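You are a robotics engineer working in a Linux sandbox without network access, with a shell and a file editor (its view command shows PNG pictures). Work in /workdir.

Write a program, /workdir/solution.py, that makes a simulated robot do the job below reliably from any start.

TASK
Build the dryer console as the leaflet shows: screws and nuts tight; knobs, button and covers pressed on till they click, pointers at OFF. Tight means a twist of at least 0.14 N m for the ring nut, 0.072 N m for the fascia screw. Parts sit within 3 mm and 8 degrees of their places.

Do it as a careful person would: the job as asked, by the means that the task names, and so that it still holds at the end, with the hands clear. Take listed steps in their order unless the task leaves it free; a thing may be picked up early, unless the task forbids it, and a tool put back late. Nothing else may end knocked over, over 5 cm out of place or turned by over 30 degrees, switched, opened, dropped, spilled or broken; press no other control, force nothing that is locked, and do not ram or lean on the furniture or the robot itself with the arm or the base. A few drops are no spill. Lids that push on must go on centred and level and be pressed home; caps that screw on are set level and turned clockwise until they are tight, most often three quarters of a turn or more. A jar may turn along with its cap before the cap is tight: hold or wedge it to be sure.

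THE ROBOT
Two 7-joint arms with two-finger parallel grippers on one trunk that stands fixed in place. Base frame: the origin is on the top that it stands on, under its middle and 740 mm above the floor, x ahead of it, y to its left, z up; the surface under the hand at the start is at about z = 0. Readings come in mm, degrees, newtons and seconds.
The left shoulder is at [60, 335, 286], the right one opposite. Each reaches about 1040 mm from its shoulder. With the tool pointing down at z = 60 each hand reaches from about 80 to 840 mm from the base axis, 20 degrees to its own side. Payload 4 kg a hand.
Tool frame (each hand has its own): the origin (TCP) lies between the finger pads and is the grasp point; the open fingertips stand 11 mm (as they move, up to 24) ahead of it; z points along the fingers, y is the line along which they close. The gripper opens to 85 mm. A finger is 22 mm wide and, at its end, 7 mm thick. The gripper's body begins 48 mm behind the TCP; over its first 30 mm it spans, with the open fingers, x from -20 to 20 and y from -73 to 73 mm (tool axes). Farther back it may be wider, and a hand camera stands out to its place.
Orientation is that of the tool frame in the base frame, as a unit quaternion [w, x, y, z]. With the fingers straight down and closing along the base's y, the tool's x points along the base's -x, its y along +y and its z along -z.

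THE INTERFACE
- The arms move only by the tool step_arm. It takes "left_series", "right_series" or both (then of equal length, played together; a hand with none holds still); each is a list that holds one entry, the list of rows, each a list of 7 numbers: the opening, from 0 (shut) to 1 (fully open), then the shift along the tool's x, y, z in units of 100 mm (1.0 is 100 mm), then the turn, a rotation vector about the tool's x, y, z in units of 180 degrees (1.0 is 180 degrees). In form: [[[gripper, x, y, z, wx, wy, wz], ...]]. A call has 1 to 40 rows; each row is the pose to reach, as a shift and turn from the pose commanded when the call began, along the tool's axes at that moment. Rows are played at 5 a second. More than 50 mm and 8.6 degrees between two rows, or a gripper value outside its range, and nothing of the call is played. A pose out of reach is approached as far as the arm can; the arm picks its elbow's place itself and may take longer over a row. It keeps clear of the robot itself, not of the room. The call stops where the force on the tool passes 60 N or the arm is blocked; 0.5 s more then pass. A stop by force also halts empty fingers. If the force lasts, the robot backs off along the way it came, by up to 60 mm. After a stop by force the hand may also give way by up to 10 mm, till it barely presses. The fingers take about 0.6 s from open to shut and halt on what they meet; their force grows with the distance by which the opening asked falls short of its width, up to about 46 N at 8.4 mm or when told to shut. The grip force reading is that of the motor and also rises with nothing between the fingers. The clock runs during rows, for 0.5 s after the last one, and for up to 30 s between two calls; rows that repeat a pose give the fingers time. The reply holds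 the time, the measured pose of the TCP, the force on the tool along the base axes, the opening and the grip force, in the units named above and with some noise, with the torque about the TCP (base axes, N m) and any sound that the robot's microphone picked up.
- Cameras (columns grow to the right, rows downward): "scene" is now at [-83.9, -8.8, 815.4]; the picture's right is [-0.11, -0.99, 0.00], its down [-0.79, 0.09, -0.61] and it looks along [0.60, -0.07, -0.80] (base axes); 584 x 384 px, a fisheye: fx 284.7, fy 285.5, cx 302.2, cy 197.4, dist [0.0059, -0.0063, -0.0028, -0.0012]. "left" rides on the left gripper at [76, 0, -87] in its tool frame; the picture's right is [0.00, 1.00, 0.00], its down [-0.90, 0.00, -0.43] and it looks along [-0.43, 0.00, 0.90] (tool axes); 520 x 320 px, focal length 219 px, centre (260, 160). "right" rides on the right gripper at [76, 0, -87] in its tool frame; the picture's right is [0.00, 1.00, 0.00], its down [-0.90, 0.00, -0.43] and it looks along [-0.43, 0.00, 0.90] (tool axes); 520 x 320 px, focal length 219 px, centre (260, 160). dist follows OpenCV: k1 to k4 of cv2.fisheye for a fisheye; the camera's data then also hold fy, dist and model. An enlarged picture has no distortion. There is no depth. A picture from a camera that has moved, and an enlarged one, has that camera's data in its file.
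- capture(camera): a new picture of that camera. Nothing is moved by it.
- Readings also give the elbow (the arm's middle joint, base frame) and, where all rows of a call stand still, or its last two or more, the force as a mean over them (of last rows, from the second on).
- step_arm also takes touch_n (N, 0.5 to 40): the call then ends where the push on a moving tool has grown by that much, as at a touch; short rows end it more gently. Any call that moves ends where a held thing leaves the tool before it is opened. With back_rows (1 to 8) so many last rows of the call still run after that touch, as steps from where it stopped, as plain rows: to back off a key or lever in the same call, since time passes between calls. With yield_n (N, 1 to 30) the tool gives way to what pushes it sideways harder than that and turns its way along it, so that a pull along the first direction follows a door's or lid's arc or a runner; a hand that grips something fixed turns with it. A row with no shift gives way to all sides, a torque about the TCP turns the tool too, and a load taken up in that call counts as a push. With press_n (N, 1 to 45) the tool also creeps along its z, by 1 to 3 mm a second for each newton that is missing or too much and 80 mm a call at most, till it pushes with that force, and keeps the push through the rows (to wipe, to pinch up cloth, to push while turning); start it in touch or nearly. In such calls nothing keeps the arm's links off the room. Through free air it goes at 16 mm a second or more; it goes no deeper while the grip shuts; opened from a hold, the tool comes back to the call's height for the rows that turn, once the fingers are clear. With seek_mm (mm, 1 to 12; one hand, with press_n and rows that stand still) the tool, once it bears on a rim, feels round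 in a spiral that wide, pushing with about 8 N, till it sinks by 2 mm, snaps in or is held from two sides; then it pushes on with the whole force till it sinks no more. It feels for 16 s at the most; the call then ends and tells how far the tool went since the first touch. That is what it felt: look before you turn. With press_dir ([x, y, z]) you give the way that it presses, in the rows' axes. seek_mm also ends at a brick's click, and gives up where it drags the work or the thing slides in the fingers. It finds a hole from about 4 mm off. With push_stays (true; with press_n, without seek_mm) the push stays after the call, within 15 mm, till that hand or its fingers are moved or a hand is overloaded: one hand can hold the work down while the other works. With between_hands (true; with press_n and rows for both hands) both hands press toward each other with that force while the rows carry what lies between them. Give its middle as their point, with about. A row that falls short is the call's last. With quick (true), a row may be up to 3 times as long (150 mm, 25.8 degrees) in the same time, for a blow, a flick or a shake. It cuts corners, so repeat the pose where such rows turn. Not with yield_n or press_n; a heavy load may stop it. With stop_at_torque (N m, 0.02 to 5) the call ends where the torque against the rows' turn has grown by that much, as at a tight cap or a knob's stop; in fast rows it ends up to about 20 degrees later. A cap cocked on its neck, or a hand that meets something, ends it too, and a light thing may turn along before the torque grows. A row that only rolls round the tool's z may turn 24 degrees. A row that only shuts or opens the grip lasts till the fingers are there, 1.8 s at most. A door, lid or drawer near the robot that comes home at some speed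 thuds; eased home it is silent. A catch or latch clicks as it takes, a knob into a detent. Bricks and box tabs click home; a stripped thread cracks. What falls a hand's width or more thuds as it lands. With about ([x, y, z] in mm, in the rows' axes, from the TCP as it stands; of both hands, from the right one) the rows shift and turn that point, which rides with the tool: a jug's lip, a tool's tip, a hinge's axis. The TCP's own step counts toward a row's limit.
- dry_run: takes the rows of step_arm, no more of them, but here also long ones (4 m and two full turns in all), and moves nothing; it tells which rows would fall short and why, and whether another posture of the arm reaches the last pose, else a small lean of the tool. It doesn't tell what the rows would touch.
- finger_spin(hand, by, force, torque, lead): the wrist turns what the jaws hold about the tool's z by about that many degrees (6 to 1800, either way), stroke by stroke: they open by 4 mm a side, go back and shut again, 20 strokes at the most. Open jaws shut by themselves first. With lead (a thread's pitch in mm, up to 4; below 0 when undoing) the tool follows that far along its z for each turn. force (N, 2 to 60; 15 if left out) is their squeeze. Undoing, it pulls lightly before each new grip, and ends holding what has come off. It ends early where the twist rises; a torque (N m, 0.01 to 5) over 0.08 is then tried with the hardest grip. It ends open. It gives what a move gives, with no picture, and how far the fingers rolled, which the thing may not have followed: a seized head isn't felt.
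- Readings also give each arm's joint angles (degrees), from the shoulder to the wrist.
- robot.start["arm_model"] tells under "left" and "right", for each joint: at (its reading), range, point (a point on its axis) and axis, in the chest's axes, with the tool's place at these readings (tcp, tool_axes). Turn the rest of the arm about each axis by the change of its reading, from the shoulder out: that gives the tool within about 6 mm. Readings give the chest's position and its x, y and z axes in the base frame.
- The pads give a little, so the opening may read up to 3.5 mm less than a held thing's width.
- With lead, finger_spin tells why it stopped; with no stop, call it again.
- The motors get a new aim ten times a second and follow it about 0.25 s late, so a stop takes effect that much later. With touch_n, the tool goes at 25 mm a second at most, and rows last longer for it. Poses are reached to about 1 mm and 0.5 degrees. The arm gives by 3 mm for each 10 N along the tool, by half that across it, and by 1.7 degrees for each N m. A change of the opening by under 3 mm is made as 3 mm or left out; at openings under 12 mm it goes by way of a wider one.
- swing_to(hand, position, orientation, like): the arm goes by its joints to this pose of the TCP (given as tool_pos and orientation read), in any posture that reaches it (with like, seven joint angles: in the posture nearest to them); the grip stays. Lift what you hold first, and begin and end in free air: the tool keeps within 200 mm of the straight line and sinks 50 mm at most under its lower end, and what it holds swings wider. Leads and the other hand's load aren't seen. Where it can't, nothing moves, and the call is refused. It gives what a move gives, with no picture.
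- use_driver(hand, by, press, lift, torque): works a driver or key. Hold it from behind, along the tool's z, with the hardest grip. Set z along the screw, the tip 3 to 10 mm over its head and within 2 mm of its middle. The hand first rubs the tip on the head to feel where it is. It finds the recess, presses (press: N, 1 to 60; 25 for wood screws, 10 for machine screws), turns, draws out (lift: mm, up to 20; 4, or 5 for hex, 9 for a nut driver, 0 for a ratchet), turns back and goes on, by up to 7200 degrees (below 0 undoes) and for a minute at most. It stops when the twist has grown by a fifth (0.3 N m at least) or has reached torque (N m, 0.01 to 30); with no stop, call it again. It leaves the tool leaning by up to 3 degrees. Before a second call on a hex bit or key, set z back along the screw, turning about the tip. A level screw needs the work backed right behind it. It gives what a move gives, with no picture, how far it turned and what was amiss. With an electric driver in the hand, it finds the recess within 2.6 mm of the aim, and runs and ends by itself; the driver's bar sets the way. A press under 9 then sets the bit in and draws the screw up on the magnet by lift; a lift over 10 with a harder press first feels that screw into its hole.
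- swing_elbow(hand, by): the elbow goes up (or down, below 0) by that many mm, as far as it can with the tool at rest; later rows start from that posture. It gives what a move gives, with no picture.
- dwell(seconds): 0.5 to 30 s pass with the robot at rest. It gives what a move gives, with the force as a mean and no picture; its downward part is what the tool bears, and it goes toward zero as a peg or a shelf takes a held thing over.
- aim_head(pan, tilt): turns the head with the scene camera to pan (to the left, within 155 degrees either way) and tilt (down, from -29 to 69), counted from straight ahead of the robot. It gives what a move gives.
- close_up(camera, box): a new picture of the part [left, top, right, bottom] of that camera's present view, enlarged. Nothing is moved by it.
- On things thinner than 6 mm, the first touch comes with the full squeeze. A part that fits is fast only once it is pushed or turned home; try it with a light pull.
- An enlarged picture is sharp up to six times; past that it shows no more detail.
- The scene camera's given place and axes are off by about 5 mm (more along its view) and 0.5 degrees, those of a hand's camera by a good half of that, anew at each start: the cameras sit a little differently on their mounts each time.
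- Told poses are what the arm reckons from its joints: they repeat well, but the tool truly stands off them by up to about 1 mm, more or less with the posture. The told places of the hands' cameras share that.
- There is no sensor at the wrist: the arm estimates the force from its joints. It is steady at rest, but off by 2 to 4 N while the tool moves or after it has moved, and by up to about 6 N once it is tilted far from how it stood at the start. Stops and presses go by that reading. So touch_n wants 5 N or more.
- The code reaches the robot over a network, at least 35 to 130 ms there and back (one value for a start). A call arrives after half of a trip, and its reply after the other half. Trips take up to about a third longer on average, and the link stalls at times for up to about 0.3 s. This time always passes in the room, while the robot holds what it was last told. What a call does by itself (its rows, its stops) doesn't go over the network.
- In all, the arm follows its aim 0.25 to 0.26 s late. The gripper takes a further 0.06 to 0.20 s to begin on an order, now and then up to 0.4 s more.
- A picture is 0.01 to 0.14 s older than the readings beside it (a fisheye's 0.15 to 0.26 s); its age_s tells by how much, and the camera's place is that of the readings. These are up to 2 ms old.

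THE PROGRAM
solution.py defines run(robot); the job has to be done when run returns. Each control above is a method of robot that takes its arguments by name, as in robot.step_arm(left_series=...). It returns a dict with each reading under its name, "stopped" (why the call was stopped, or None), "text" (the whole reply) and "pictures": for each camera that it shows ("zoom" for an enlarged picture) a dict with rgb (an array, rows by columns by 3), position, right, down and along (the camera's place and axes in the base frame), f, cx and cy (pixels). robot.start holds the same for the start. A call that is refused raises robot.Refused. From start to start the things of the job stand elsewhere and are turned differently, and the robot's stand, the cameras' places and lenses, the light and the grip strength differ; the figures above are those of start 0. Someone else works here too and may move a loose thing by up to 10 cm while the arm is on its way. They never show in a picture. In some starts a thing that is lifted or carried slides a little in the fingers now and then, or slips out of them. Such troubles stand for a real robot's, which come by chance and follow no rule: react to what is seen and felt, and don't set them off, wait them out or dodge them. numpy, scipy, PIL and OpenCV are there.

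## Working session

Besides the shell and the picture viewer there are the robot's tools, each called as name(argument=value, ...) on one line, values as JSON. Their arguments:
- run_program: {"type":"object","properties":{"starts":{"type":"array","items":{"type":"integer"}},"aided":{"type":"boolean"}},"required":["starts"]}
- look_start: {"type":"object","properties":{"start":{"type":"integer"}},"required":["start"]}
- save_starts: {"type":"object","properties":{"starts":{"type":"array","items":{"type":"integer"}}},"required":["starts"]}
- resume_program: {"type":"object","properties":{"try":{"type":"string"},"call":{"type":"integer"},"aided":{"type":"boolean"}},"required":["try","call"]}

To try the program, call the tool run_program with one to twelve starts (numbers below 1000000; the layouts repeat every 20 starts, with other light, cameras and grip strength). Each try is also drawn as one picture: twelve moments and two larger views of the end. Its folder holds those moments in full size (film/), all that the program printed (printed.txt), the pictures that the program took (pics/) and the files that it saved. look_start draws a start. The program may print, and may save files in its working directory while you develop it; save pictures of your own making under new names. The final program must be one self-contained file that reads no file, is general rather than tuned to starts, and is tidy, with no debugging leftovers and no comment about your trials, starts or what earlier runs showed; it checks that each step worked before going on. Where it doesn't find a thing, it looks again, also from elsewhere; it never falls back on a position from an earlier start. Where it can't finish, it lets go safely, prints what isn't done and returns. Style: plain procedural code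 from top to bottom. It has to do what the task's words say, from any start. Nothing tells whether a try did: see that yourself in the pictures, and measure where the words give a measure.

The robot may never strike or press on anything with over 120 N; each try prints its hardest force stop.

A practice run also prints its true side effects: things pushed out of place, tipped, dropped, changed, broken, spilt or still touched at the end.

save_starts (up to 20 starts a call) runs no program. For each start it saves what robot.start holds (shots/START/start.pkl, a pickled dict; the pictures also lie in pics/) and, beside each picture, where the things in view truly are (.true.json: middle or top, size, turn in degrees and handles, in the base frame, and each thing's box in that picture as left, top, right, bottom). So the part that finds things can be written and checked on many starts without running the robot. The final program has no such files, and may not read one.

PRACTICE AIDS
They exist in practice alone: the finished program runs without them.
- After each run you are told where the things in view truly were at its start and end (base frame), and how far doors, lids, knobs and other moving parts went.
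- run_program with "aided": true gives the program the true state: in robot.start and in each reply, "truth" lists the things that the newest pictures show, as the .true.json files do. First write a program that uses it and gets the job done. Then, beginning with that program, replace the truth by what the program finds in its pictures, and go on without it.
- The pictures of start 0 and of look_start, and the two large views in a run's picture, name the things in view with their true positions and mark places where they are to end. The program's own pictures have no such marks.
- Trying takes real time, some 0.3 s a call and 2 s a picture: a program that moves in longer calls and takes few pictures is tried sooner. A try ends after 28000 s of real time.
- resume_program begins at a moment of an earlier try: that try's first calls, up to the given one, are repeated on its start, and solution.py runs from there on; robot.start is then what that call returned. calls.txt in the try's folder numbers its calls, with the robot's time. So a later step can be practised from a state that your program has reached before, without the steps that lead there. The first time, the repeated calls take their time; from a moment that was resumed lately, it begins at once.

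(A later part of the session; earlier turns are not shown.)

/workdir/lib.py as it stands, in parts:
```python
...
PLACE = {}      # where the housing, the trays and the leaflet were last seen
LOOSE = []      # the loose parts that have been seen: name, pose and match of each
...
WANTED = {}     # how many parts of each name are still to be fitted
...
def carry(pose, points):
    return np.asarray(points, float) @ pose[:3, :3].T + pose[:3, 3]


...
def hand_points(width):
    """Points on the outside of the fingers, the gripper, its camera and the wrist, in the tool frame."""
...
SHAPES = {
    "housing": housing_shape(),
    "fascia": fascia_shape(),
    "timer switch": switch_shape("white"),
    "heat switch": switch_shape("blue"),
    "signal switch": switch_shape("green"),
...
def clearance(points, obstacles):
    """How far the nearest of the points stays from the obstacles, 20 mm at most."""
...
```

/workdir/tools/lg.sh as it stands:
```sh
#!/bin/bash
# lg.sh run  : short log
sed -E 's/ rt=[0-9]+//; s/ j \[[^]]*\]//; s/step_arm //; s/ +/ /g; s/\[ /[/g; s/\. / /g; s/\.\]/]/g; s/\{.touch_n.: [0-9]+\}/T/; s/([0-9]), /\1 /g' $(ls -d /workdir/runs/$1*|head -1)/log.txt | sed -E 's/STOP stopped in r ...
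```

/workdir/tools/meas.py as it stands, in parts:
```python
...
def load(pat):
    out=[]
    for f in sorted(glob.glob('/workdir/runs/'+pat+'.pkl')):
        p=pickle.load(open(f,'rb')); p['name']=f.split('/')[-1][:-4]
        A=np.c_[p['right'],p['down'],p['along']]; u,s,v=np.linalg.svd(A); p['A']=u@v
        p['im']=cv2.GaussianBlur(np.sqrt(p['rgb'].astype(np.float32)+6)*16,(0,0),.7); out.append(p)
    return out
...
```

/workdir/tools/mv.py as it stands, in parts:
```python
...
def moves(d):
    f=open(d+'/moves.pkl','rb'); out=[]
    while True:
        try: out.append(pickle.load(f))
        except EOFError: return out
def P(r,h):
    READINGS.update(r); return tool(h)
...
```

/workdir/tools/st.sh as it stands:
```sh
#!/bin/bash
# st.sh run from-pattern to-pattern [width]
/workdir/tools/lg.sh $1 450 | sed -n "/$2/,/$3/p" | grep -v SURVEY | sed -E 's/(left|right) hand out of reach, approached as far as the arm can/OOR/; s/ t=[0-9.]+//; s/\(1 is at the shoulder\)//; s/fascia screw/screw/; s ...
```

View /workdir/view/a.png

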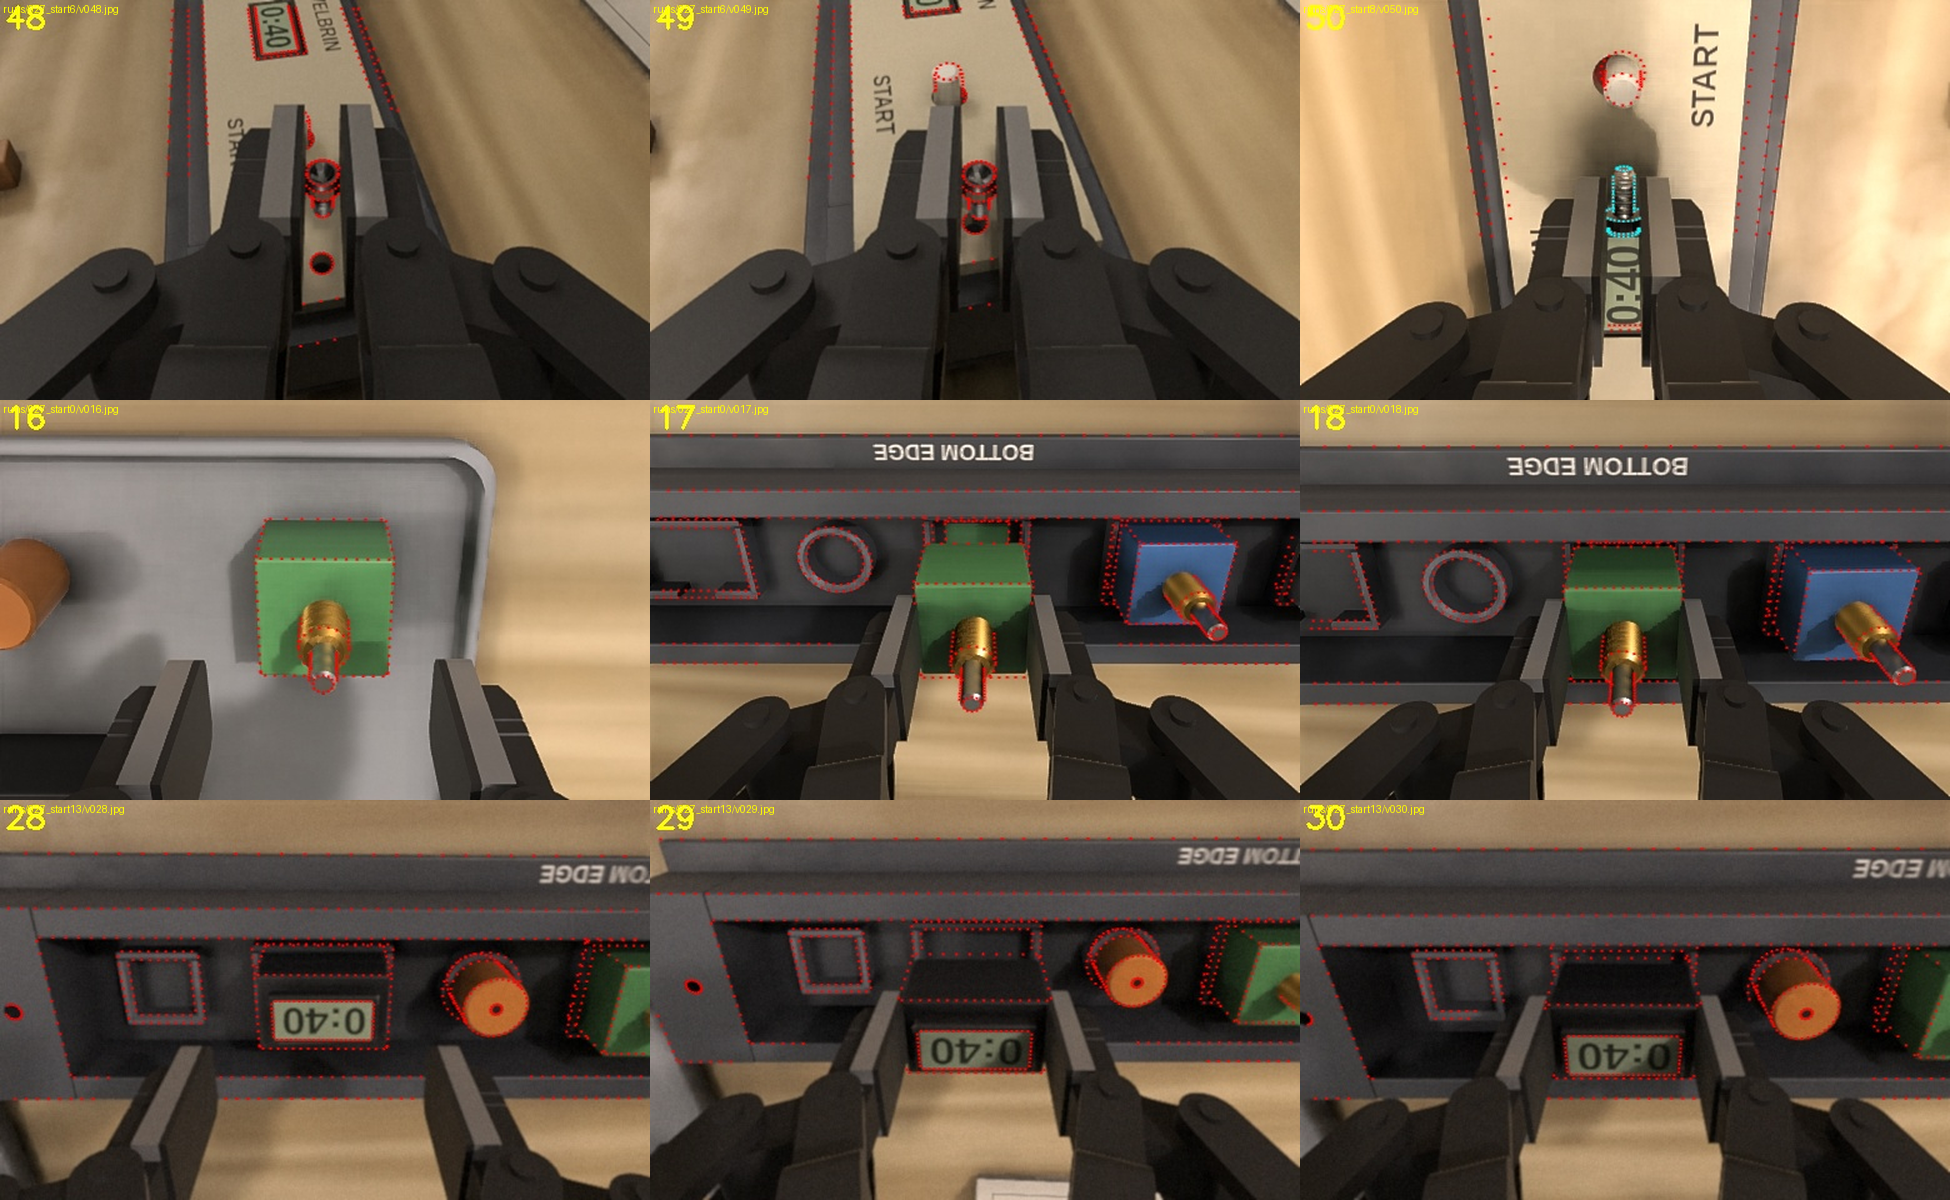

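```bash
cd /workdir && tools/st.sh 027_start13 "^111 " "^123 " 150; tools/st.sh 027_start0 "^120 " "== step 3" 130 | grep -vE "^[0-9]+ lower|survey|travel<travel"; for s in 0 13 14 11; do tools/st.sh 027_start$s "== step 0" "== step 6" 130 | grep -A1 "travel<line_up" | grep fit | sed -E 's/fit v[0-9]+//; s/q=([0-9.]+) \[[^]]*\]/\1/' | tr '\n' ';'; echo; done
```

```text
111 feel_down<line_up r 1 T [531.3 -141.2 56.0] F [0.7 -0.2 -1.6] w 44.1 38.9 
 fit v026 time display q=0.74 [532.3 -141.4 16.6 -0.2 -0.2 88.3] d [-0.3 -0.1 0.5 0.1 0 -0.1] 
 fit v026 housing q=0.66 [530.1 -248.9 -0.5 -0.2 -0.4 88.3] d [0.3 0.3 -0.2 -0.4 -0.1 -0 ] 
113 lower r 1 [531.9 -140.5 56.3] F [-0.6 0.4 -0.8] w 44.1 39.0 
114 feel_down<lower r 1 T [531.0 -141.3 45.9] F [0.3 0.9 -0.1] w 44.1 39.2 TOUCH 
115 release r 2 [531.0 -141.4 45.8] F [0.5 1.2 -0.6] w 52.8 0.1 
116 release r 2 [531.2 -141.4 91.1] F [0.7 1.8 -0.9] w 52.8 0.1 
 fit v027 housing q=0.69 [529.8 -249.2 -0.7 -0.2 -0.4 88.3] d [-0.4 0.4 -0.5 -0.4 -0.1 -0 ] 
 fit v027 time display q=0.64 [532.5 -141.2 5 0.2 -0.2 88.1] d [0 0.5 0.5 0.4 -0.1 -0.1] 
 fit v027 time display q=0.71 [535.3 -141.9 8.9 -2 -0.5 88.7] d [-0.6 -2.4 4.5 -1.2 1 0.4] W
 plan right w 55.9 hand [534 -141 46 179 -1 -2] target [108 0 5 0 0 0] 0.0s
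118 travel<approach r 1 [533.2 -140.2 90.9] F [0.8 1.5 -0.5] w 55.5 0.1 
 fit v028 housing q=0.69 [530.1 -249.2 -0.5 -0.2 -0.3 88.3] d [-0 -0.1 -0.4 -0.3 -0.1 0 ] 
 fit v028 time display q=0.68 [535.5 -142 9.1 -1.8 -0.2 88.6] d [-0.1 0.1 0.1 0.3 0 -0.1] 
 plan right w 55.9 hand [535 -142 46 179 0 0] target [108 0 5 0 0 0] 0.0s
120 take r 1 [535.1 -142.3 66.2] F [-1.4 1.0 -2.4] w 56.1 0.0 
121 feel_down<take r 1 T [536.0 -142.3 46.3] F [0.5 0.5 -2.1] w 55.5 0.1 
122 take r 1 [535.9 -141.8 46.6] F [0.6 0.9 -2.8] w 44.1 38.6 
123 travel<line_up r 1 [533.4 -141.7 73.6] F [-0.3 1.3 -1.6] w 44.1 38.3 
120 feel_down<lower r 1 T [506.6 -140.9 53.0] F [2.2 0.4 -0.7] w 33.9 46.1 TOUCH 
123 feel_down<lower r 1 T [506.5 -140.1 58.1] F [1.0 -4.1 0.2] w 33.9 45.3 TOUCH 
126 feel_down<lower r 1 T [506.9 -143.2 58.1] F [-0.1 -1.2 0.8] w 33.9 45.4 TOUCH 
129 feel_down<lower r 1 T [508.6 -139.4 57.9] F [0.1 -1.1 1.0] w 33.9 45.8 TOUCH 
132 feel_down<lower r 1 T [506.0 -141.7 49.3] F [-0.1 0.7 0.9] w 33.9 45.4 TOUCH 
135 feel_down<lower r 1 T [506.1 -141.2 49.2] F [3.2 0.0 -0.8] w 33.9 45.8 TOUCH 
138 feel_down<lower r 1 T [505.6 -141.5 49.3] F [-1.7 0.6 -1.3] w 33.9 45.8 TOUCH 
140 travel r 13 [708.8 -496.8 90.1] F [0.5 -0.7 -1.8] w 33.9 45.8 
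141 travel r 1 [704.4 -499.0 85.4] F [0.9 0.4 -0.5] w 33.9 45.9 
142 feel_down r 2 T [704.1 -498.0 47.9] F [0.5 -1.8 1.9] w 33.9 45.8 TOUCH 
143 release r 2 [704.1 -498.0 47.8] F [0.7 -2.0 1.6] w 42.8 0.0 
144 release r 2 [703.8 -498.1 92.5] F [1.1 0.5 0.5] w 42.8 0.0 
!! MISHAP it doesn't go into its place
145 back_off<back_off r 1 [704.3 -497.9 115.1] F [-2.1 -0.9 -0.8] w 42.8 0.0 
 plan right w 45.9 hand [705 -497 42 186 0 0] target [-9 0 5 0 0 0] 0.0s
152 travel<approach r 6 [705.4 -497.7 87.6] F [1.2 -2.1 0.1] w 46.5 0.0 
 fit v019 signal switch q=0.64 [705 -497.9 4.5 0.1 -0 96.1] d [-0.4 0.4 0.5 0.1 -0.1 0.1] 
 fit v019 signal switch q=0.67 [705.9 -497.8 6.2 -0.2 -0.2 96 ] d [-0.5 -0.6 2.2 -0.3 -0 -0.1] W
 plan right w 45.9 hand [705 -498 42 186 0 0] target [-9 0 5 0 0 0] 0.0s
154 take r 1 [705.2 -497.2 60.9] F [1.4 -1.1 0.1] w 46.5 0.0 
155 feel_down<take r 1 T [705.0 -498.8 42.1] F [-0.8 -0.6 -0.7] w 46.5 0.1 
156 take r 1 [704.2 -497.8 42.6] F [-0.3 -1.0 -1.6] w 33.9 46.3 
157 travel<line_up r 13 [507.1 -142.0 75.6] F [1.2 -0.8 -0.6] w 33.9 46.0 
 fit v020 signal switch q=0.59 [508.2 -141.5 37.6 -0.5 -1.1 99.4] d [0.1 0 -0.6 0.1 0.6 -0 ] 
 fit v020 housing q=0.67 [504.5 -132.1 -0.1 -0.3 -0.1 99.2] d [0.7 3.2 -0.1 -0.2 0.1 0.2] 
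159 feel_down<line_up r 1 T [505.0 -140.7 55.3] F [-1.4 -0.6 2.4] w 33.9 45.9 
 fit v021 signal switch q=0.61 [506.2 -140.5 17.8 -0.3 -0.2 99.4] d [0.4 0 -0.4 -0 0 0 ] 
 fit v021 housing q=0.70 [504.5 -132.2 -0.2 0 0 99.1] d [-0.2 0 -0.2 0 -0 -0.1] 
162 feel_down<lower r 1 T [505.7 -141.0 43.5] F [1.2 1.4 2.3] w 33.9 45.5 TOUCH 
163 release r 2 [505.7 -141.1 43.4] F [0.8 1.4 1.8] w 42.8 0.0 
164 release r 2 [505.0 -140.8 88.9] F [1.0 -2.1 -1.7] w 42.8 0.0 
 fit v022 housing q=0.68 [505 -132 0.1 -0.2 -0.1 99.2] d [0.2 -0.5 0.1 -0.2 0.1 0.1] 
 fit v022 signal switch q=0.58 [506.3 -140.7 5.5 -0.1 0 99.6] d [-0 0.1 0.4 0.2 0 0.4] 
 fit v022 signal switch q=0.60 [506.8 -140.5 6.8 0.2 0.1 99.5] d [0.1 -0.4 1.7 0.4 -0.2 0.4] W
== step 3 buzzer call 165
  timer switch 0.63 d [-0.5 0 0.4 0 1.1 0 ] ;  heat switch 0.62 d [-1.1 -0 0.9 -0 1.4 -0 ] ;  signal switch 0.51 d [1.9 0.1 2.3 0.1 -1.3 0 ] ;  signal switch 0.59 d [0.1 0 -0.6 0.1 0.6 -0 ] ;  buzzer 0.81 d [-0.2 -0 0.4 -0.1 -0.2 0 ] ;  time display 0.77 d [0.3 0 2 0.1 0 -0.1] ;  start switch 0.72 d [0.3 0 -0.1 -0.1 -1.2 0 ] ;
  timer switch 0.61 d [0.9 0.1 -0.4 0.1 0.1 0 ] ;  heat switch 0.56 d [1 0.1 -0.2 0.1 0 -0.1] ;  signal switch 0.50 d [0 0.1 0.4 0 0.4 0.1] ;  buzzer 0.71 d [-0.1 -0.1 0.7 0.1 -0.4 0 ] ;  time display 0.70 d [0.8 0 2.2 0.1 -1.4 -0.1] ;  time display 0.60 d [0.2 -0 1.2 -0.1 1.7 0.2] ;
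  timer switch 0.61 d [0.4 0.1 -0.1 0.6 -1.3 -0.2] ;  heat switch 0.60 d [0.7 0 -0 0 0.2 0 ] ;  signal switch 0.61 d [0.5 0 0.2 -0.1 -0.3 -0.1] ;  buzzer 0.77 d [0.5 -0 0.3 -0.3 -0.5 0 ] ;  time display 0.70 d [0.2 0 0.1 0 -0.2 -0.1] ;  start switch 0.72 d [1.1 0 0.2 0.1 -1.5 -0 ] ;
  timer switch 0.62 d [-0 0 -0.1 -0 -0.4 -0 ] ;  heat switch 0.61 d [-0.4 0.1 0.3 0.2 -0.9 0 ] ;  signal switch 0.61 d [0.3 -0 -0.3 -0.1 0.2 0.1] ;  buzzer 0.79 d [-0.2 -0 0.4 -0.1 -0.5 -0 ] ;  time display 0.82 d [0.1 0 0.3 0.1 0.1 -0.2] ;  start switch 0.73 d [0.5 0 0.1 -0 -1.4 0 ] ;
```

```bash
cd /workdir && cat > /tmp/d4.py <<'EOF'
import sys; sys.path.insert(0,'/workdir/tools')
from mv import *
s=pickle.load(open('/workdir/runs/027_start6/s08.pkl','rb'))
PLACE.update(s['PLACE']); LOOSE[:]=s['LOOSE']; WANTED.update(s['WANTED'])
print([(p['name'],p['pose'][:3,3].round(),round(p['match'],2)) for p in LOOSE])
for n,name,h,k,r in moves('/workdir/runs/027_start6'):
    if 222<=n<=275 and 'touch_n' in k:
        T=P(r,h); pts=carry(T,hand_points(8.7))
        print(n,T[:3,3],r[h+'_force'],r[h+'_wrist_torque'],[(p['name'][:9],round(clearance(pts,[(p['pose'],SHAPES[p['name']])]),1)) for p in LOOSE if clearance(pts,[(p['pose'],SHAPES[p['name']])])<12])
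EOF
python3 /tmp/d4.py; tools/st.sh 027_start6 "^273 " "== step 9" 130 | grep -vE "post q|swing|survey|travel<travel|back_off" | head -50;  tools/st.sh 027_start12 "== step 8" "== step 9" 130 | grep speck | head -5; grep SURVEY runs/027_start12/log.txt | tail -1 | cut -c1-900
```

```text
[('end cover', array([ 296., -225.,    7.]), 0.58), ('end cover', array([ 442., -661.,    9.]), 0.62), ('end cover', array([ 409., -526.,    2.]), 0.69), ('end cover', array([526., 442.,   6.]), 0.47), ('fascia screw', array([272., -22.,   2.]), 0.66), ('fascia screw', array([540.,  30.,   2.]), 0.54), ('ring nut', array([569., 121.,   4.]), 0.79), ('ring nut', array([503., 122.,   4.]), 0.82), ('ring nut', array([636., 120.,   4.]), 0.88), ('start button', array([441.,  69.,   4.]), 0.69), ('control knob', array([502.,  65.,   4.]), 0.59), ('control knob', array([569.,  64.,   4.]), 0.61), ('control knob', array([635.,  63.,   4.]), 0.72), ('end cover', array([577., 186.,   4.]), 0.47), ('post', array([374., 120.,   2.]), 0.69), ('post', array([374.,  70.,   2.]), 0.64)]
222 [494.7 -26.3  65.2] [-3.1, 0.9, 2.6] [0.56, 0.02, 0.91] [('control k', np.float64(5.0))]
225 [495.7 -26.   61.2] [-1.8, 0.9, 3.0] [0.67, 0.08, 0.53] [('control k', np.float64(3.3))]
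228 [497.  -26.1  61.4] [-3.6, 1.0, 3.7] [0.59, -0.09, 0.8] [('control k', np.float64(2.1))]
231 [494.6 -26.5  60.8] [-1.6, 1.4, 3.5] [0.58, 0.1, 0.54] [('control k', np.float64(4.3))]
234 [496.2 -25.1  61.6] [-2.4, 1.5, 4.3] [0.63, 0.04, 0.57] [('control k', np.float64(2.3))]
237 [496.  -26.5  61.8] [-3.1, 1.2, 3.0] [0.55, 0.0, 0.58] [('control k', np.float64(1.3))]
240 [496.7 -25.2  62.4] [-2.8, 0.4, 3.5] [0.55, 0.02, 0.62] [('control k', np.float64(3.6))]
243 [494.7 -27.2  62.6] [-3.1, 0.6, 1.1] [0.36, 0.03, 0.74] [('control k', np.float64(3.4))]
246 [495.2 -25.5  61.4] [-2.4, 1.3, 3.4] [0.4, 0.05, 0.56] [('control k', np.float64(2.8))]
249 [496.  -26.5  61.5] [-1.6, 1.0, 1.6] [0.37, 0.05, 0.66] [('control k', np.float64(3.3))]
252 [497.7 -26.3  62.8] [-2.0, 1.3, 1.6] [0.29, 0.01, 0.55] [('control k', np.float64(1.5))]
255 [493.6 -25.8  62.6] [-2.4, 0.2, 3.1] [0.58, -0.01, 0.52] [('control k', np.float64(6.6))]
258 [496.2 -24.1  62.4] [-2.3, 1.6, 1.5] [0.38, 0.02, 0.65] [('control k', np.float64(1.8))]
261 [496.8 -29.   62.4] [-3.0, 0.6, 2.7] [0.49, 0.01, 0.7] [('control k', np.float64(1.2))]
264 [496.6 -25.1  61.7] [-3.0, 0.2, 3.5] [0.57, -0.02, 0.6] [('control k', np.float64(3.8))]
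267 [493.9 -27.4  62.7] [-2.9, 0.9, 3.3] [0.54, 0.07, 0.61] [('control k', np.float64(3.8))]
270 [494.9 -24.3  62.3] [-3.7, 0.7, 3.4] [0.59, -0.06, 0.71] [('control k', np.float64(2.8))]
273 [497.6 -26.9  62.6] [-3.0, 1.1, 2.5] [0.33, 0.06, 0.67] [('control k', np.float64(3.1))]
273 feel_down<lower l 1 T [497.6 -26.9 62.6] F [-3.0 1.1 2.5] w 8.9 41.6 TOUCH 
274 lower l 1 [496.8 -27.8 64.5] F [-2.8 0.9 1.9] w 8.9 41.9 
275 stand_up<travel l 2 [496.6 -26.8 150.5] F [-1.3 1.1 2.5] w 8.9 42.0 
280 travel l 10 [494.2 -124.8 102.0] F [-0.7 0.7 2.6] w 8.9 42.2 
281 feel_down l 2 T [494.7 -124.7 62.4] F [-1.0 0.5 1.7] w 8.9 41.3 TOUCH 
282 release l 2 [494.8 -124.7 62.3] F [-1.5 -0.3 1.0] w 17.8 0.1 
283 release l 2 [494.7 -123.7 107.3] F [-2.2 2.0 1.4] w 17.8 0.0 
!! MISHAP it doesn't go into its place
 speck v050 [630 201 4] q=0.43 [628.8 210.6 5.7 58.9 -58.9 75.3]
 speck v051 [435 190 4] q=0.43 [430.3 188.9 5.7 104.8 -11 134.1]
 speck v052 [336 -609 4] q=0.18 [326.1 -617.4 1.7 -101.6 -16.1 -130.1]
 speck v053 [631 210 4] q=0.38 [634.6 209 5.7 39.6 -68.5 50.6]
 speck v054 [558 206 4] q=0.25 [574.2 213.5 5.7 11.9 -75.3 15.3]
 speck v055 [635 -363 4] q=0.19 [632.7 -368.6 1.7 -51.2 -63.2 -65.5]
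 speck v056 [467 -483 4] q=0.56 [478.1 -487.6 1.7 -23.8 -73.3 -30.5]
 speck v057 [603 -115 4] q=0.24 [603.7 -120 1.7 -51.2 -63.2 -65.5]
 speck v058 [353 32 4] q=0.40 [360.5 37.7 1.7 0 -76 0 ]
 speck v059 [235 -611 4] q=0.51 [235 -601.5 1.7 15.9 -74.8 20.4]
 speck v060 [529 192 4] q=0.20 [518.6 190 5.7 104.8 -11 134.1]
 speck v061 [463 -389 4] q=0.44 [469.7 -381.8 1.7 62.7 -56.4 80.2]
!! MISHAP no grip on it is free
 speck v062 [637 -367 4] q=0.24 [637.9 -360.4 1.7 58.9 -58.9 75.3]
 speck v063 [605 -111 4] q=0.22 [604 -114.8 1.7 -66.4 -53.8 -85 ]
 speck v064 [468 -483 4] q=0.55 [480 -483.9 1.7 0 -76 0 ]
 speck v065 [605 -123 4] q=0.22 [604.5 -108.6 1.7 62.7 -56.4 80.2]
 speck v066 [632 -123 4] q=0.10 [627.5 -123.9 1.7 58.9 -58.9 75.3]
 speck v067 [646 -369 4] q=0.34 [653.7 -384.9 1.7 -55 -61.1 -70.5]
 speck v068 [636 -376 4] q=0.21 [637.8 -360.4 1.7 58.9 -58.9 75.3]
 speck v069 [644 -223 4] q=0.35 [653.2 -245.8 1.7 -55 -61.1 -70.5]
 speck v070 [559 -480 4] q=0.59 [558.8 -467.8 1.7 51.2 -63.2 65.5]
 speck v071 [644 -104 4] q=0.35 [651.9 -98 1.7 62.7 -56.4 80.2]
 speck v072 [337 -609 4] q=0.23 [339.7 -614 1.7 -4 -75.9 -5.1]
 speck v073 [602 -522 4] q=0.36 [589.7 -528 1.7 110.8 -0 141.8]
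 speck v074 [606 -120 4] q=0.24 [617 -110 1.7 8 -75.7 10.2]
 speck v075 [678 -110 4] q=0.26 [670.2 -102.8 1.7 110.8 -0 141.8]
 speck v076 [673 93 4] q=0.14 [673.5 85.3 1.7 -66.4 -53.8 -85 ]
 speck v077 [635 -364 4] q=0.23 [652.1 -365.6 1.7 4 -75.9 5.1]
 speck v078 [671 29 4] q=0.33 [674.3 43.3 1.7 39.6 -68.5 50.6]
 speck v080 [717 -359 4] q=0.21 [703.2 -358.4 1.7 110.8 -0 141.8]
 speck v081 [667 -394 4] q=0.27 [668.6 -382.6 1.7 62.7 -56.4 80.2]
 speck v082 [664 -379 4] q=0.25 [650.5 -377.4 1.7 -107.9 -5.7 -138 ]
 speck v084 [345 -636 4] q=0.18 [335.3 -620.2 1.7 66.4 -53.8 85 ]
 speck v085 [636 -373 4] q=0.22 [652.2 -365.6 1.7 4 -75.9 5.1]
 speck v086 [640 -373 4] q=0.24 [650.8 -369.3 1.7 8 -75.7 10.2]
 speck v087 [708 -364 4] q=0.28 [702.4 -356.8 1.7 110.8 -0 141.8]
 speck v088 [345 -683 4] q=0.13 [348.2 -679.1 1.7 70.1 -51 89.8]
 speck v089 [714 -351 4] q=0.26 [702.7 -356.7 1.7 110.8 -0 141.8]
 speck v090 [669 -398 4] q=0.28 [676.1 -392.8 1.7 -107.9 -5.7 -138 ]
 speck v091 [686 -396 4] q=0.29 [676 -392.9 1.7 -107.9 -5.7 -138 ]
 speck v092 [341 -612 4] q=0.22 [334.5 -626 1.7 -66.4 -53.8 -85 ]
 speck v061 [449 183 4] q=-0.03 [471.4 186.5 5.7 8 -75.7 10.2]
 speck v062 [544 198 4] q=0.41 [532.3 198 5.7 107.9 -5.7 138 ]
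 speck v063 [389 134 4] q=0.63 [392.1 135.9 5.7 35.6 -70 45.6]
 speck v064 [448 183 4] q=-0.07 [469.8 186.3 5.7 8 -75.7 10.2]
 speck v065 [389 133 4] q=0.66 [392.4 137.7 5.7 35.6 -70 45.6]
   SURVEY p85 {'housing': [536.0, -217.0, 100.0], 'switch ': [599.0, -552.0, 96.0], 'knob tr': [532.0, 137.0, 99.0], 'leaflet': [355.0, -72.0, 91.0]} [('end cover', 329, -229, 0.68), ('end cover', 498, -646, 0.49), ('fascia sc', 392, 136, 0.65), ('end cover', 589, 205, 0.49), ('ring nut', 591, 143, 0.72), ('ring nut', 656, 154, 0.75), ('control k', 600, 87, 0.66), ('control k', 666, 98, 0.69), ('end cover', 454, -478, 0.77), ('ring nut', 527, 132, 0.86), ('start but', 436, 56, 0.72), ('control k', 536, 77, 0.76), ('post', 401, 108, 0.73), ('post', 409, 58, 0.73), ('end cover', 495, -607, 0.71)]
```

```bash
cd /workdir && ls && ls src tools && wc -l src/*.py && cat build.sh && cat src/a_geom.py src/b_shapes.py
```

```text
__pycache__
build.sh
lib.py
old
pics
runs
shots
solution.py
src
start0
tools
view
src:
a_geom.py
b_shapes.py
c_motion.py
d_vision.py
e_search.py
f_world.py
g_travel.py
h_handle.py
i_job.py
t_a.py
z_dev.py

tools:
base.py
bundle.py
chk.py
ed.py
lg.sh
m.sh
m1.py
m2.py
m3.py
meas.py
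mont.py
mv.py
sc.py
sc_old.py
st.sh
sv.py
t8.py
t9.py
vv.sh
  100 src/a_geom.py
  186 src/b_shapes.py
  134 src/c_motion.py
  255 src/d_vision.py
  198 src/e_search.py
  126 src/f_world.py
  178 src/g_travel.py
  268 src/h_handle.py
   70 src/i_job.py
   10 src/t_a.py
  110 src/z_dev.py
 1635 total
#!/bin/bash
cd /workdir/src; cat [a-r]_*.py > ../lib.py; cat ../lib.py "$@" > ../solution.py; python3 -m py_compile ../solution.py
"""Builds the dryer console as its leaflet shows.

Lengths are in mm, angles in degrees, forces in N. A pose is a 4 x 4 matrix. Every part has its origin
in the middle of its foot; its x runs along the console toward the start button, its y toward OFF.
"""
from functools import cache
from itertools import product

import cv2
import numpy as np
from scipy.optimize import least_squares
from scipy.spatial.transform import Rotation

HANDS = ("left", "right")
SIDE = {"left": 1, "right": -1}
SHOULDER = {"left": np.array([60., 335., 286.]), "right": np.array([60., -335., 286.])}
UPPER_ARM, FOREARM, WRIST_TO_TCP = 420.8, 314.4, 309.5
DOWN = np.diag([-1., 1., -1., 1.])

READINGS = {}   # the newest readings of the robot
GRIP = {}       # the opening last asked of each hand
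MOUNT = {}      # each hand camera's pose in its tool frame: as told, and as measured
PLACE = {}      # where the housing, the trays and the leaflet were last seen
LOOSE = []      # the loose parts that have been seen: name, pose and match of each
LOST = []       # places where a part went missing and that haven't been searched since
FAILED = []     # name and pose of the part at each attempt that failed
WANTED = {}     # how many parts of each name are still to be fitted
RANDOM = np.random.default_rng(0)


class Mishap(Exception):
    """An attempt went wrong; another may do better."""


class Trouble(Exception):
    """A step can't be done."""


# ---------------------------------------------------------------- poses

def shift(x=0., y=0., z=0.):
    pose = np.eye(4)
    pose[:3, 3] = x, y, z
    return pose


def turn(x=0., y=0., z=0.):
    pose = np.eye(4)
    pose[:3, :3] = Rotation.from_rotvec([x, y, z], degrees=True).as_matrix()
    return pose


def inverse(pose):
    return np.linalg.inv(pose)


def carry(pose, points):
    return np.asarray(points, float) @ pose[:3, :3].T + pose[:3, 3]


def as_vector(pose):
    return np.r_[pose[:3, 3], Rotation.from_matrix(pose[:3, :3]).as_rotvec(degrees=True)]


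def as_pose(vector):
    return shift(*vector[:3]) @ turn(*vector[3:])


def wrap(angle, period=360.):
    return (angle + period / 2) % period - period / 2


def bearing(vector):
    return np.degrees(np.arctan2(vector[1], vector[0]))


def yaw_of(pose):
    return bearing(pose[:3, 0])


def tilt_of(pose):
    return np.degrees(np.arccos(np.clip(pose[2, 2], -1, 1)))


def angle_between(a, b):
    return np.linalg.norm(as_vector(inverse(a) @ b)[3:])


def upright(point, yaw):
    return shift(*point) @ turn(z=yaw)


def apart(a, b):
    return np.linalg.norm(a[:2, 3] - b[:2, 3])


def raised(pose, by):
    return shift(z=by) @ pose


# ---------------------------------------------------------------- shapes
# An edge is a row of points with their directions. Blocks and drums hide what lies behind them.

def line(a, b, step=2.5, margin=1.2):
    a, b = np.array(a, float), np.array(b, float)
    length = np.linalg.norm(b - a)
    along = np.linspace(margin, length - margin, max(2, int(length / step)))
    return np.c_[a + np.outer(along, b - a) / length, np.tile((b - a) / length, (len(along), 1))]


def frame(hx, hy, z, x=0., y=0., step=2.5, margin=1.2):
    corners = [(x - hx, y - hy, z), (x + hx, y - hy, z), (x + hx, y + hy, z), (x - hx, y + hy, z)]
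    return np.vstack([line(corners[i - 1], corners[i], step, margin) for i in range(4)])


def ring(r, z, x=0., y=0., step=2.):
    a = np.linspace(0, 2 * np.pi, max(12, int(2 * np.pi * r / step)), endpoint=False)
    return np.c_[x + r * np.cos(a), y + r * np.sin(a), z + 0 * a, -np.sin(a), np.cos(a), 0 * a]


def cage(hx, hy, z0, z1):
    posts = [line((x, y, z0), (x, y, z1), 4.) for x in (-hx, hx) for y in (-hy, hy)]
    return np.vstack([frame(hx, hy, z0, step=4.), frame(hx, hy, z1)] + posts)


def make_shape(edges, blocks=(), drums=(), face=0., period=360., size=20., colour=None, dabs=(), tilt=.3):
    """face: height of the edges that it is searched by; period: the turn after which they look the same;
    dabs: points that have its colour; tilt: how far it may lean where it lies."""
    cell = float(np.clip(size / 19, 1., 4.))
    play = [max(cell, 1.5), max(cell, 1.5), 1.5 + tilt / 2, tilt, tilt, np.degrees(cell / size) if period else .01]
    return dict(edges=np.vstack(edges), blocks=list(blocks), drums=list(drums), face=face, period=period, rest=np.eye(4),
                size=size, colour=colour, dabs=np.array(dabs, float).reshape(-1, 3), cell=cell, play=play)


def solid(blocks):
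    return dict(blocks=blocks, drums=[], rest=np.eye(4))


def dabs_round(r, z):
    return ring(r, z, step=9.)[:, :3]


def tip_length(width):
    """How far the fingertips stand ahead of the TCP at this opening."""
    return np.sqrt(57.15 ** 2 - (width / 2 - 5.9) ** 2) - 32.75


def gripper_blocks(width):
    half, tip = width / 2, tip_length(width)
    blocks = [(-38, 38, -42, 42, -160, -62), (-20, 20, -74, 74, -80, -46)]
    for x, inner, outer, back, front in ((11.8, half - .3, half + 7.3, tip - 40, tip),
                                         (11.8, half + 5, half + 17, tip - 45, tip - 8),
                                         (16, half, half + 28, tip - 70, tip - 35),
                                         (20.5, min(half, 6 + half / 2), half + 24, -62, tip - 48)):
        blocks += [(-x, x, inner, outer, back, front), (-x, x, -outer, -inner, back, front)]
    return blocks


@cache
def hand_points(width):
    """Points on the outside of the fingers, the gripper, its camera and the wrist, in the tool frame."""
    half, tip = width / 2, tip_length(width)
    cuts = [(6.5, 0, 7, 0), (9.6, 0, 7, 1.5), (11, 0, 7, 5), (11, 0, 7, 14), (11, 0, 7, 26), (7.5, 7, 11.5, 6),
            (7.5, 7, 14, 13), (7.5, 7, 14, 26), (14, 0, 32, 43)]
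    points = [frame(hx, (outer - inner) / 2, tip - back, 0, side * (half + (inner + outer) / 2), 4., 0.)
              for hx, inner, outer, back in cuts for side in (-1, 1)]
    boxes = [(18, 64 + half / 4, -65, 0), (12, 22, -85, -40), (12, 22, -122, -40), (17, 20, -85, 85), (27, 45, -140, 65)]
    points += [frame(*box, step=15., margin=0.) for box in boxes] + [ring(44, z, step=20.) for z in range(-100, -350, -60)]
    return np.vstack(points)[:, :3]


def finger_shape(width):
    """The outline that the two fingertips show to the hand's camera, in the tool frame."""
    tip, edges = tip_length(width), []
    for side in (-1, 1):
        inner, outer = side * width / 2, side * (width / 2 + 6.5)
        edges += [line((10.27, inner, tip - 2.4), (10.27, outer, tip - 2.4), .3),
                  line((11, outer, tip - 4), (11, outer, tip - 14), .8),
                  line((6, inner, tip), (-6, inner, tip), 1.), line((-11, inner, tip - 4), (-11, inner, tip - 31), 1.5)]
        a = np.radians(np.linspace(100, 170, 6))
        edges.append(np.c_[5 * np.cos(a) - 6, inner + 0 * a, tip - 5 + 5 * np.sin(a), -np.sin(a), 0 * a, np.cos(a)])
    return make_shape(edges)


SEAT_X = {"timer switch": -155.2, "heat switch": -82., "signal switch": -8.8,
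          "buzzer": 48.2, "time display": 108.1, "start switch": 168.1}
ROTARY = ("timer switch", "heat switch", "signal switch")
TAB_Y = dict.fromkeys(ROTARY, 20.5) | {"time display": 17.5}
KEYED = (*TAB_Y, "housing", "fascia", "control knob")
SCREW_X = 212.
TRAYS = {"left": "knob tray", "right": "switch tray"}
WORK_AREA = np.array([(150., -850.), (850., 480.)])
TRAY_Z, FLOOR_Z, RIM_Z, FASCIA_Z, REST_Z = 4., 5., 33., 38., 16.
SCREW_HEAD = 12.2                                   # from a screw's tip to the middle of its head
LYING_SCREW = shift(z=4.65) @ turn(y=-76) @ shift(z=-SCREW_HEAD)    # its head over the origin, its tip toward x
BOARD = shift(z=5) @ turn(x=60)                     # the leaflet's board, from the left end of its foot


def housing_shape():
    edges = [frame(229.8, 35.7, RIM_Z, step=4.), frame(198.2, 26.3, RIM_Z, step=4.)]
    edges += [line((-230, y, 3.8), (230, y, 3.8), 8.) for y in (-47.8, 47.8)]
    edges += [ring(2.78, RIM_Z, x, step=1.) for x in (-SCREW_X, SCREW_X)]
    edges += [ring(r, 13.4, SEAT_X["buzzer"], step=3.) for r in (11.34, 14.6)]
    pockets = [(name, 17.25, 17.25) for name in ROTARY] + [("time display", 22.3, 14.25), ("start switch", 11.3, 11.3)]
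    for name, hx, hy in pockets:
        edges += [frame(hx + wall, hy + wall, z, SEAT_X[name], step=3., margin=2.) for wall, z in ((0, 13.2), (3.3, 13.4))]
    edges += [frame(13.15, 13.15, 3.9, SEAT_X[name], step=3.) for name in ROTARY]
    walls = [(-230, 230, 26.2, 35.8, 0, RIM_Z), (-230, 230, -35.8, -26.2, 0, RIM_Z),
             (198.1, 230, -35.8, 35.8, 0, RIM_Z), (-230, -198.1, -35.8, 35.8, 0, RIM_Z), (-230, 230, -48, 48, 0, 3.8)]
    return make_shape(edges, walls, face=RIM_Z, period=180., size=235., colour="dark",
                      dabs=[(x, y, RIM_Z) for x in range(-220, 221, 20) for y in (-31, 31)])


def fascia_shape():
    edges = [frame(222, 29, 5, step=4.), frame(18, 10, 5, SEAT_X["time display"]), ring(5, 5, SEAT_X["start switch"], step=1.5)]
    edges += [ring(6.7, 5, SEAT_X[name], step=1.5) for name in ROTARY] + [ring(3, 5, x, step=1.) for x in (-SCREW_X, SCREW_X)]
    edges += [ring(1.15, 5, SEAT_X["buzzer"] + x, y) for x, y in [(0, 0), *ring(6, 0, step=4.)[::2, :2]]]
    return make_shape(edges, [(-222, 222, -29, 29, 0, 5)], face=5., period=180., size=225., colour="cream",
                      dabs=[(x, y, 5) for x in range(-210, 211, 20) for y in (-15, 15)])


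def switch_shape(colour):
    edges = [cage(16.7, 16.7, .25, 27.9), ring(5.9, 42), ring(2.2, 56), frame(6.2, 3, 16.2, y=19.8)]
    return make_shape(edges, [(-16.9, 16.9, -16.9, 16.9, 0, 28), (-6.3, 6.3, 16, 23, 4, 16.3)],
                      [(0, 0, 6, 28, 42), (0, 0, 3, 43, 55.3)], 27.9, 90., 26., colour, dabs_round(13, 28))


def cover_shape():
    edges = [frame(17.65, 39.65, 22)] + [line((x, -36, 12), (x, 36, 12), 5.) for x in (-17.65, 17.65)]
    edges += [line((-17.65, y, 0), (17.65, y, 0), 4.) for y in (-39.65, 39.65)]
    edges += [line((x, y, 0), (x, y, 22), 4.) for x in (-17.65, 17.65) for y in (-39.65, 39.65)]
    blocks = [(-17.8, 17.8, -39.8, 39.8, 12, 22), (-17.8, 17.8, 36.7, 39.8, 0, 22), (-17.8, 17.8, -39.8, -36.7, 0, 22)]
    return make_shape(edges, blocks, [], 22., 180., 45., "dark", [(x, y, 22) for x in (-10, 10) for y in range(-30, 31, 15)], 4.)


def tray_shape(hx, hy, z):
    edges = [frame(hx - d, hy - d, z, step=6., margin=14.) for d in (0., 2.6)]
    rims = [(-hx, hx, y - 2, y + 2, 0, z) for y in (2 - hy, hy - 2)] + [(x - 2, x + 2, -hy, hy, 0, z) for x in (2 - hx, hx - 2)]
    return make_shape(edges, rims, [], z, 180., 190.) | dict(extent=(hx, hy))


SHAPES = {
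    "housing": housing_shape(),
    "fascia": fascia_shape(),
    "timer switch": switch_shape("white"),
    "heat switch": switch_shape("blue"),
    "signal switch": switch_shape("green"),
    "buzzer": make_shape([ring(10.95, .2), ring(10.95, 25), ring(2, 26)], [], [(0, 0, 11, 0, 25)],
                         25., 0., 12., "orange", dabs_round(7, 26)),
    "time display": make_shape([cage(21.8, 13.7, .25, 27.8), frame(16.05, 7.05, 33.1, step=1.5)],
                               [(-21.9, 21.9, -13.9, 13.9, 0, 27.9), (-17.4, 17.4, -9.2, 9.2, 28, 33), (-6.3, 6.3, 13, 20, 4, 16.3)],
                               [], 30.5, 180., 27., "dark", [(x, y, 28) for x in (-20, -10, 0, 10, 20) for y in (-11.5, 11.5)]),
    "start switch": make_shape([cage(10.8, 10.8, .25, 27.8), ring(3.6, 43)], [(-10.9, 10.9, -10.9, 10.9, 0, 27.9)],
                               [(0, 0, 4, 28, 42.5)], 27.8, 90., 16., "red", dabs_round(8, 28)),
    "end cover": cover_shape(),
    "ring nut": make_shape([ring(10.6, 0), ring(10.6, 8.1), ring(6.8, 8.1)], [], [(0, 0, 10.6, 0, 8.1)],
                           8., 0., 12., "grey", dabs_round(8.7, 8)),
    "control knob": make_shape([ring(17.8, 0), ring(17.8, 7.9), ring(15.7, 23.7), ring(13.9, 25.9)], [],
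                               [(0, 0, 17.8, 0, 7.9), (0, 0, 15.6, 7.9, 23.7), (0, 0, 13.9, 23.7, 25.9)],
                               24., 0., 19., "dark", dabs_round(10, 26)),
    "start button": make_shape([ring(10.9, 0), ring(10.9, 11.3), ring(9.4, 12.9)], [], [(0, 0, 10.9, 0, 11.3), (0, 0, 9.4, 11.3, 12.9)],
                               12., 0., 12., "green", dabs_round(6, 13)),
    "fascia screw": make_shape([ring(r, z, step=1.) for r, z in ((1.6, 0), (4.45, 10.7), (4.45, 13.7), (3.5, 14.8))], [],
                               [(0, 0, 2.4, 1.3, 10.7), (0, 0, 4.45, 10.7, 13.7), (0, 0, 3.5, 13.7, 14.8)], 14., 0., 10., "grey"),
    "post": make_shape([ring(7.75, 0), ring(7.75, 13.5), ring(2.6, 13.5, step=1.)], [], [(0, 0, 7.75, 0, 13.5)], 13.5, 0., 9.),
    "knob tray": tray_shape(93, 163, 17.5),
    "switch tray": tray_shape(89, 164, 12.),
    "leaflet": make_shape([frame(210, 148.5, 0, -210, 148.5, 5.)], [(-420, 0, 0, 297, -170, 0)], size=400.) | dict(rest=BOARD),
}

# How each part is handled. width: between the pads; tips: the height at which the fingertips grasp it; yaws: of the
# hand on it; asides: how far off the pads' middle it may be held; mouth and stop: its heights over its seat where it
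# meets the seat's mouth and where it comes to a stop.
ALL_ROUND, ASIDES = range(0, 360, 15), (0, 3, -3, 7, -7)
HANDLING = {name: dict(zip(("width", "tips", "yaws", "asides", "mouth", "stop"), row), base=np.eye(4)) for name, *row in (
    *((name, 33.9, 15., (90, 270), ASIDES, 8.5, 0.) for name in ROTARY),
    ("buzzer", 21.8, 13., ALL_ROUND, ASIDES, 8.5, 0.),
    ("time display", 43.9, 15., (90, 270), ASIDES, 8.5, 0.),
    ("start switch", 21.8, 16., (0, 90, 180, 270), ASIDES, 8.5, 0.),
    ("fascia", 58., .7, (0, 180), ASIDES, 15., 0.),
    ("fascia screw", 8.7, 7., ALL_ROUND, ASIDES, 10.5, 5.5),
    ("ring nut", 21.2, 1., ALL_ROUND, ASIDES, 9., 4.5),
    ("start button", 21.6, 4., ALL_ROUND, ASIDES, 7.5, 3.),
    ("control knob", 31.9, 12., ALL_ROUND, ASIDES, 21., 3.),
    ("end cover", 36., 13., (90, 270), (0, 14, -14, 24, -24), 7., 3.4))}
SCREW_ON_ITS_SIDE = HANDLING["fascia screw"] | dict(tips=1., yaws=(0, 180), asides=(7.5, 5, 9, 0, -7), base=inverse(LYING_SCREW))
```

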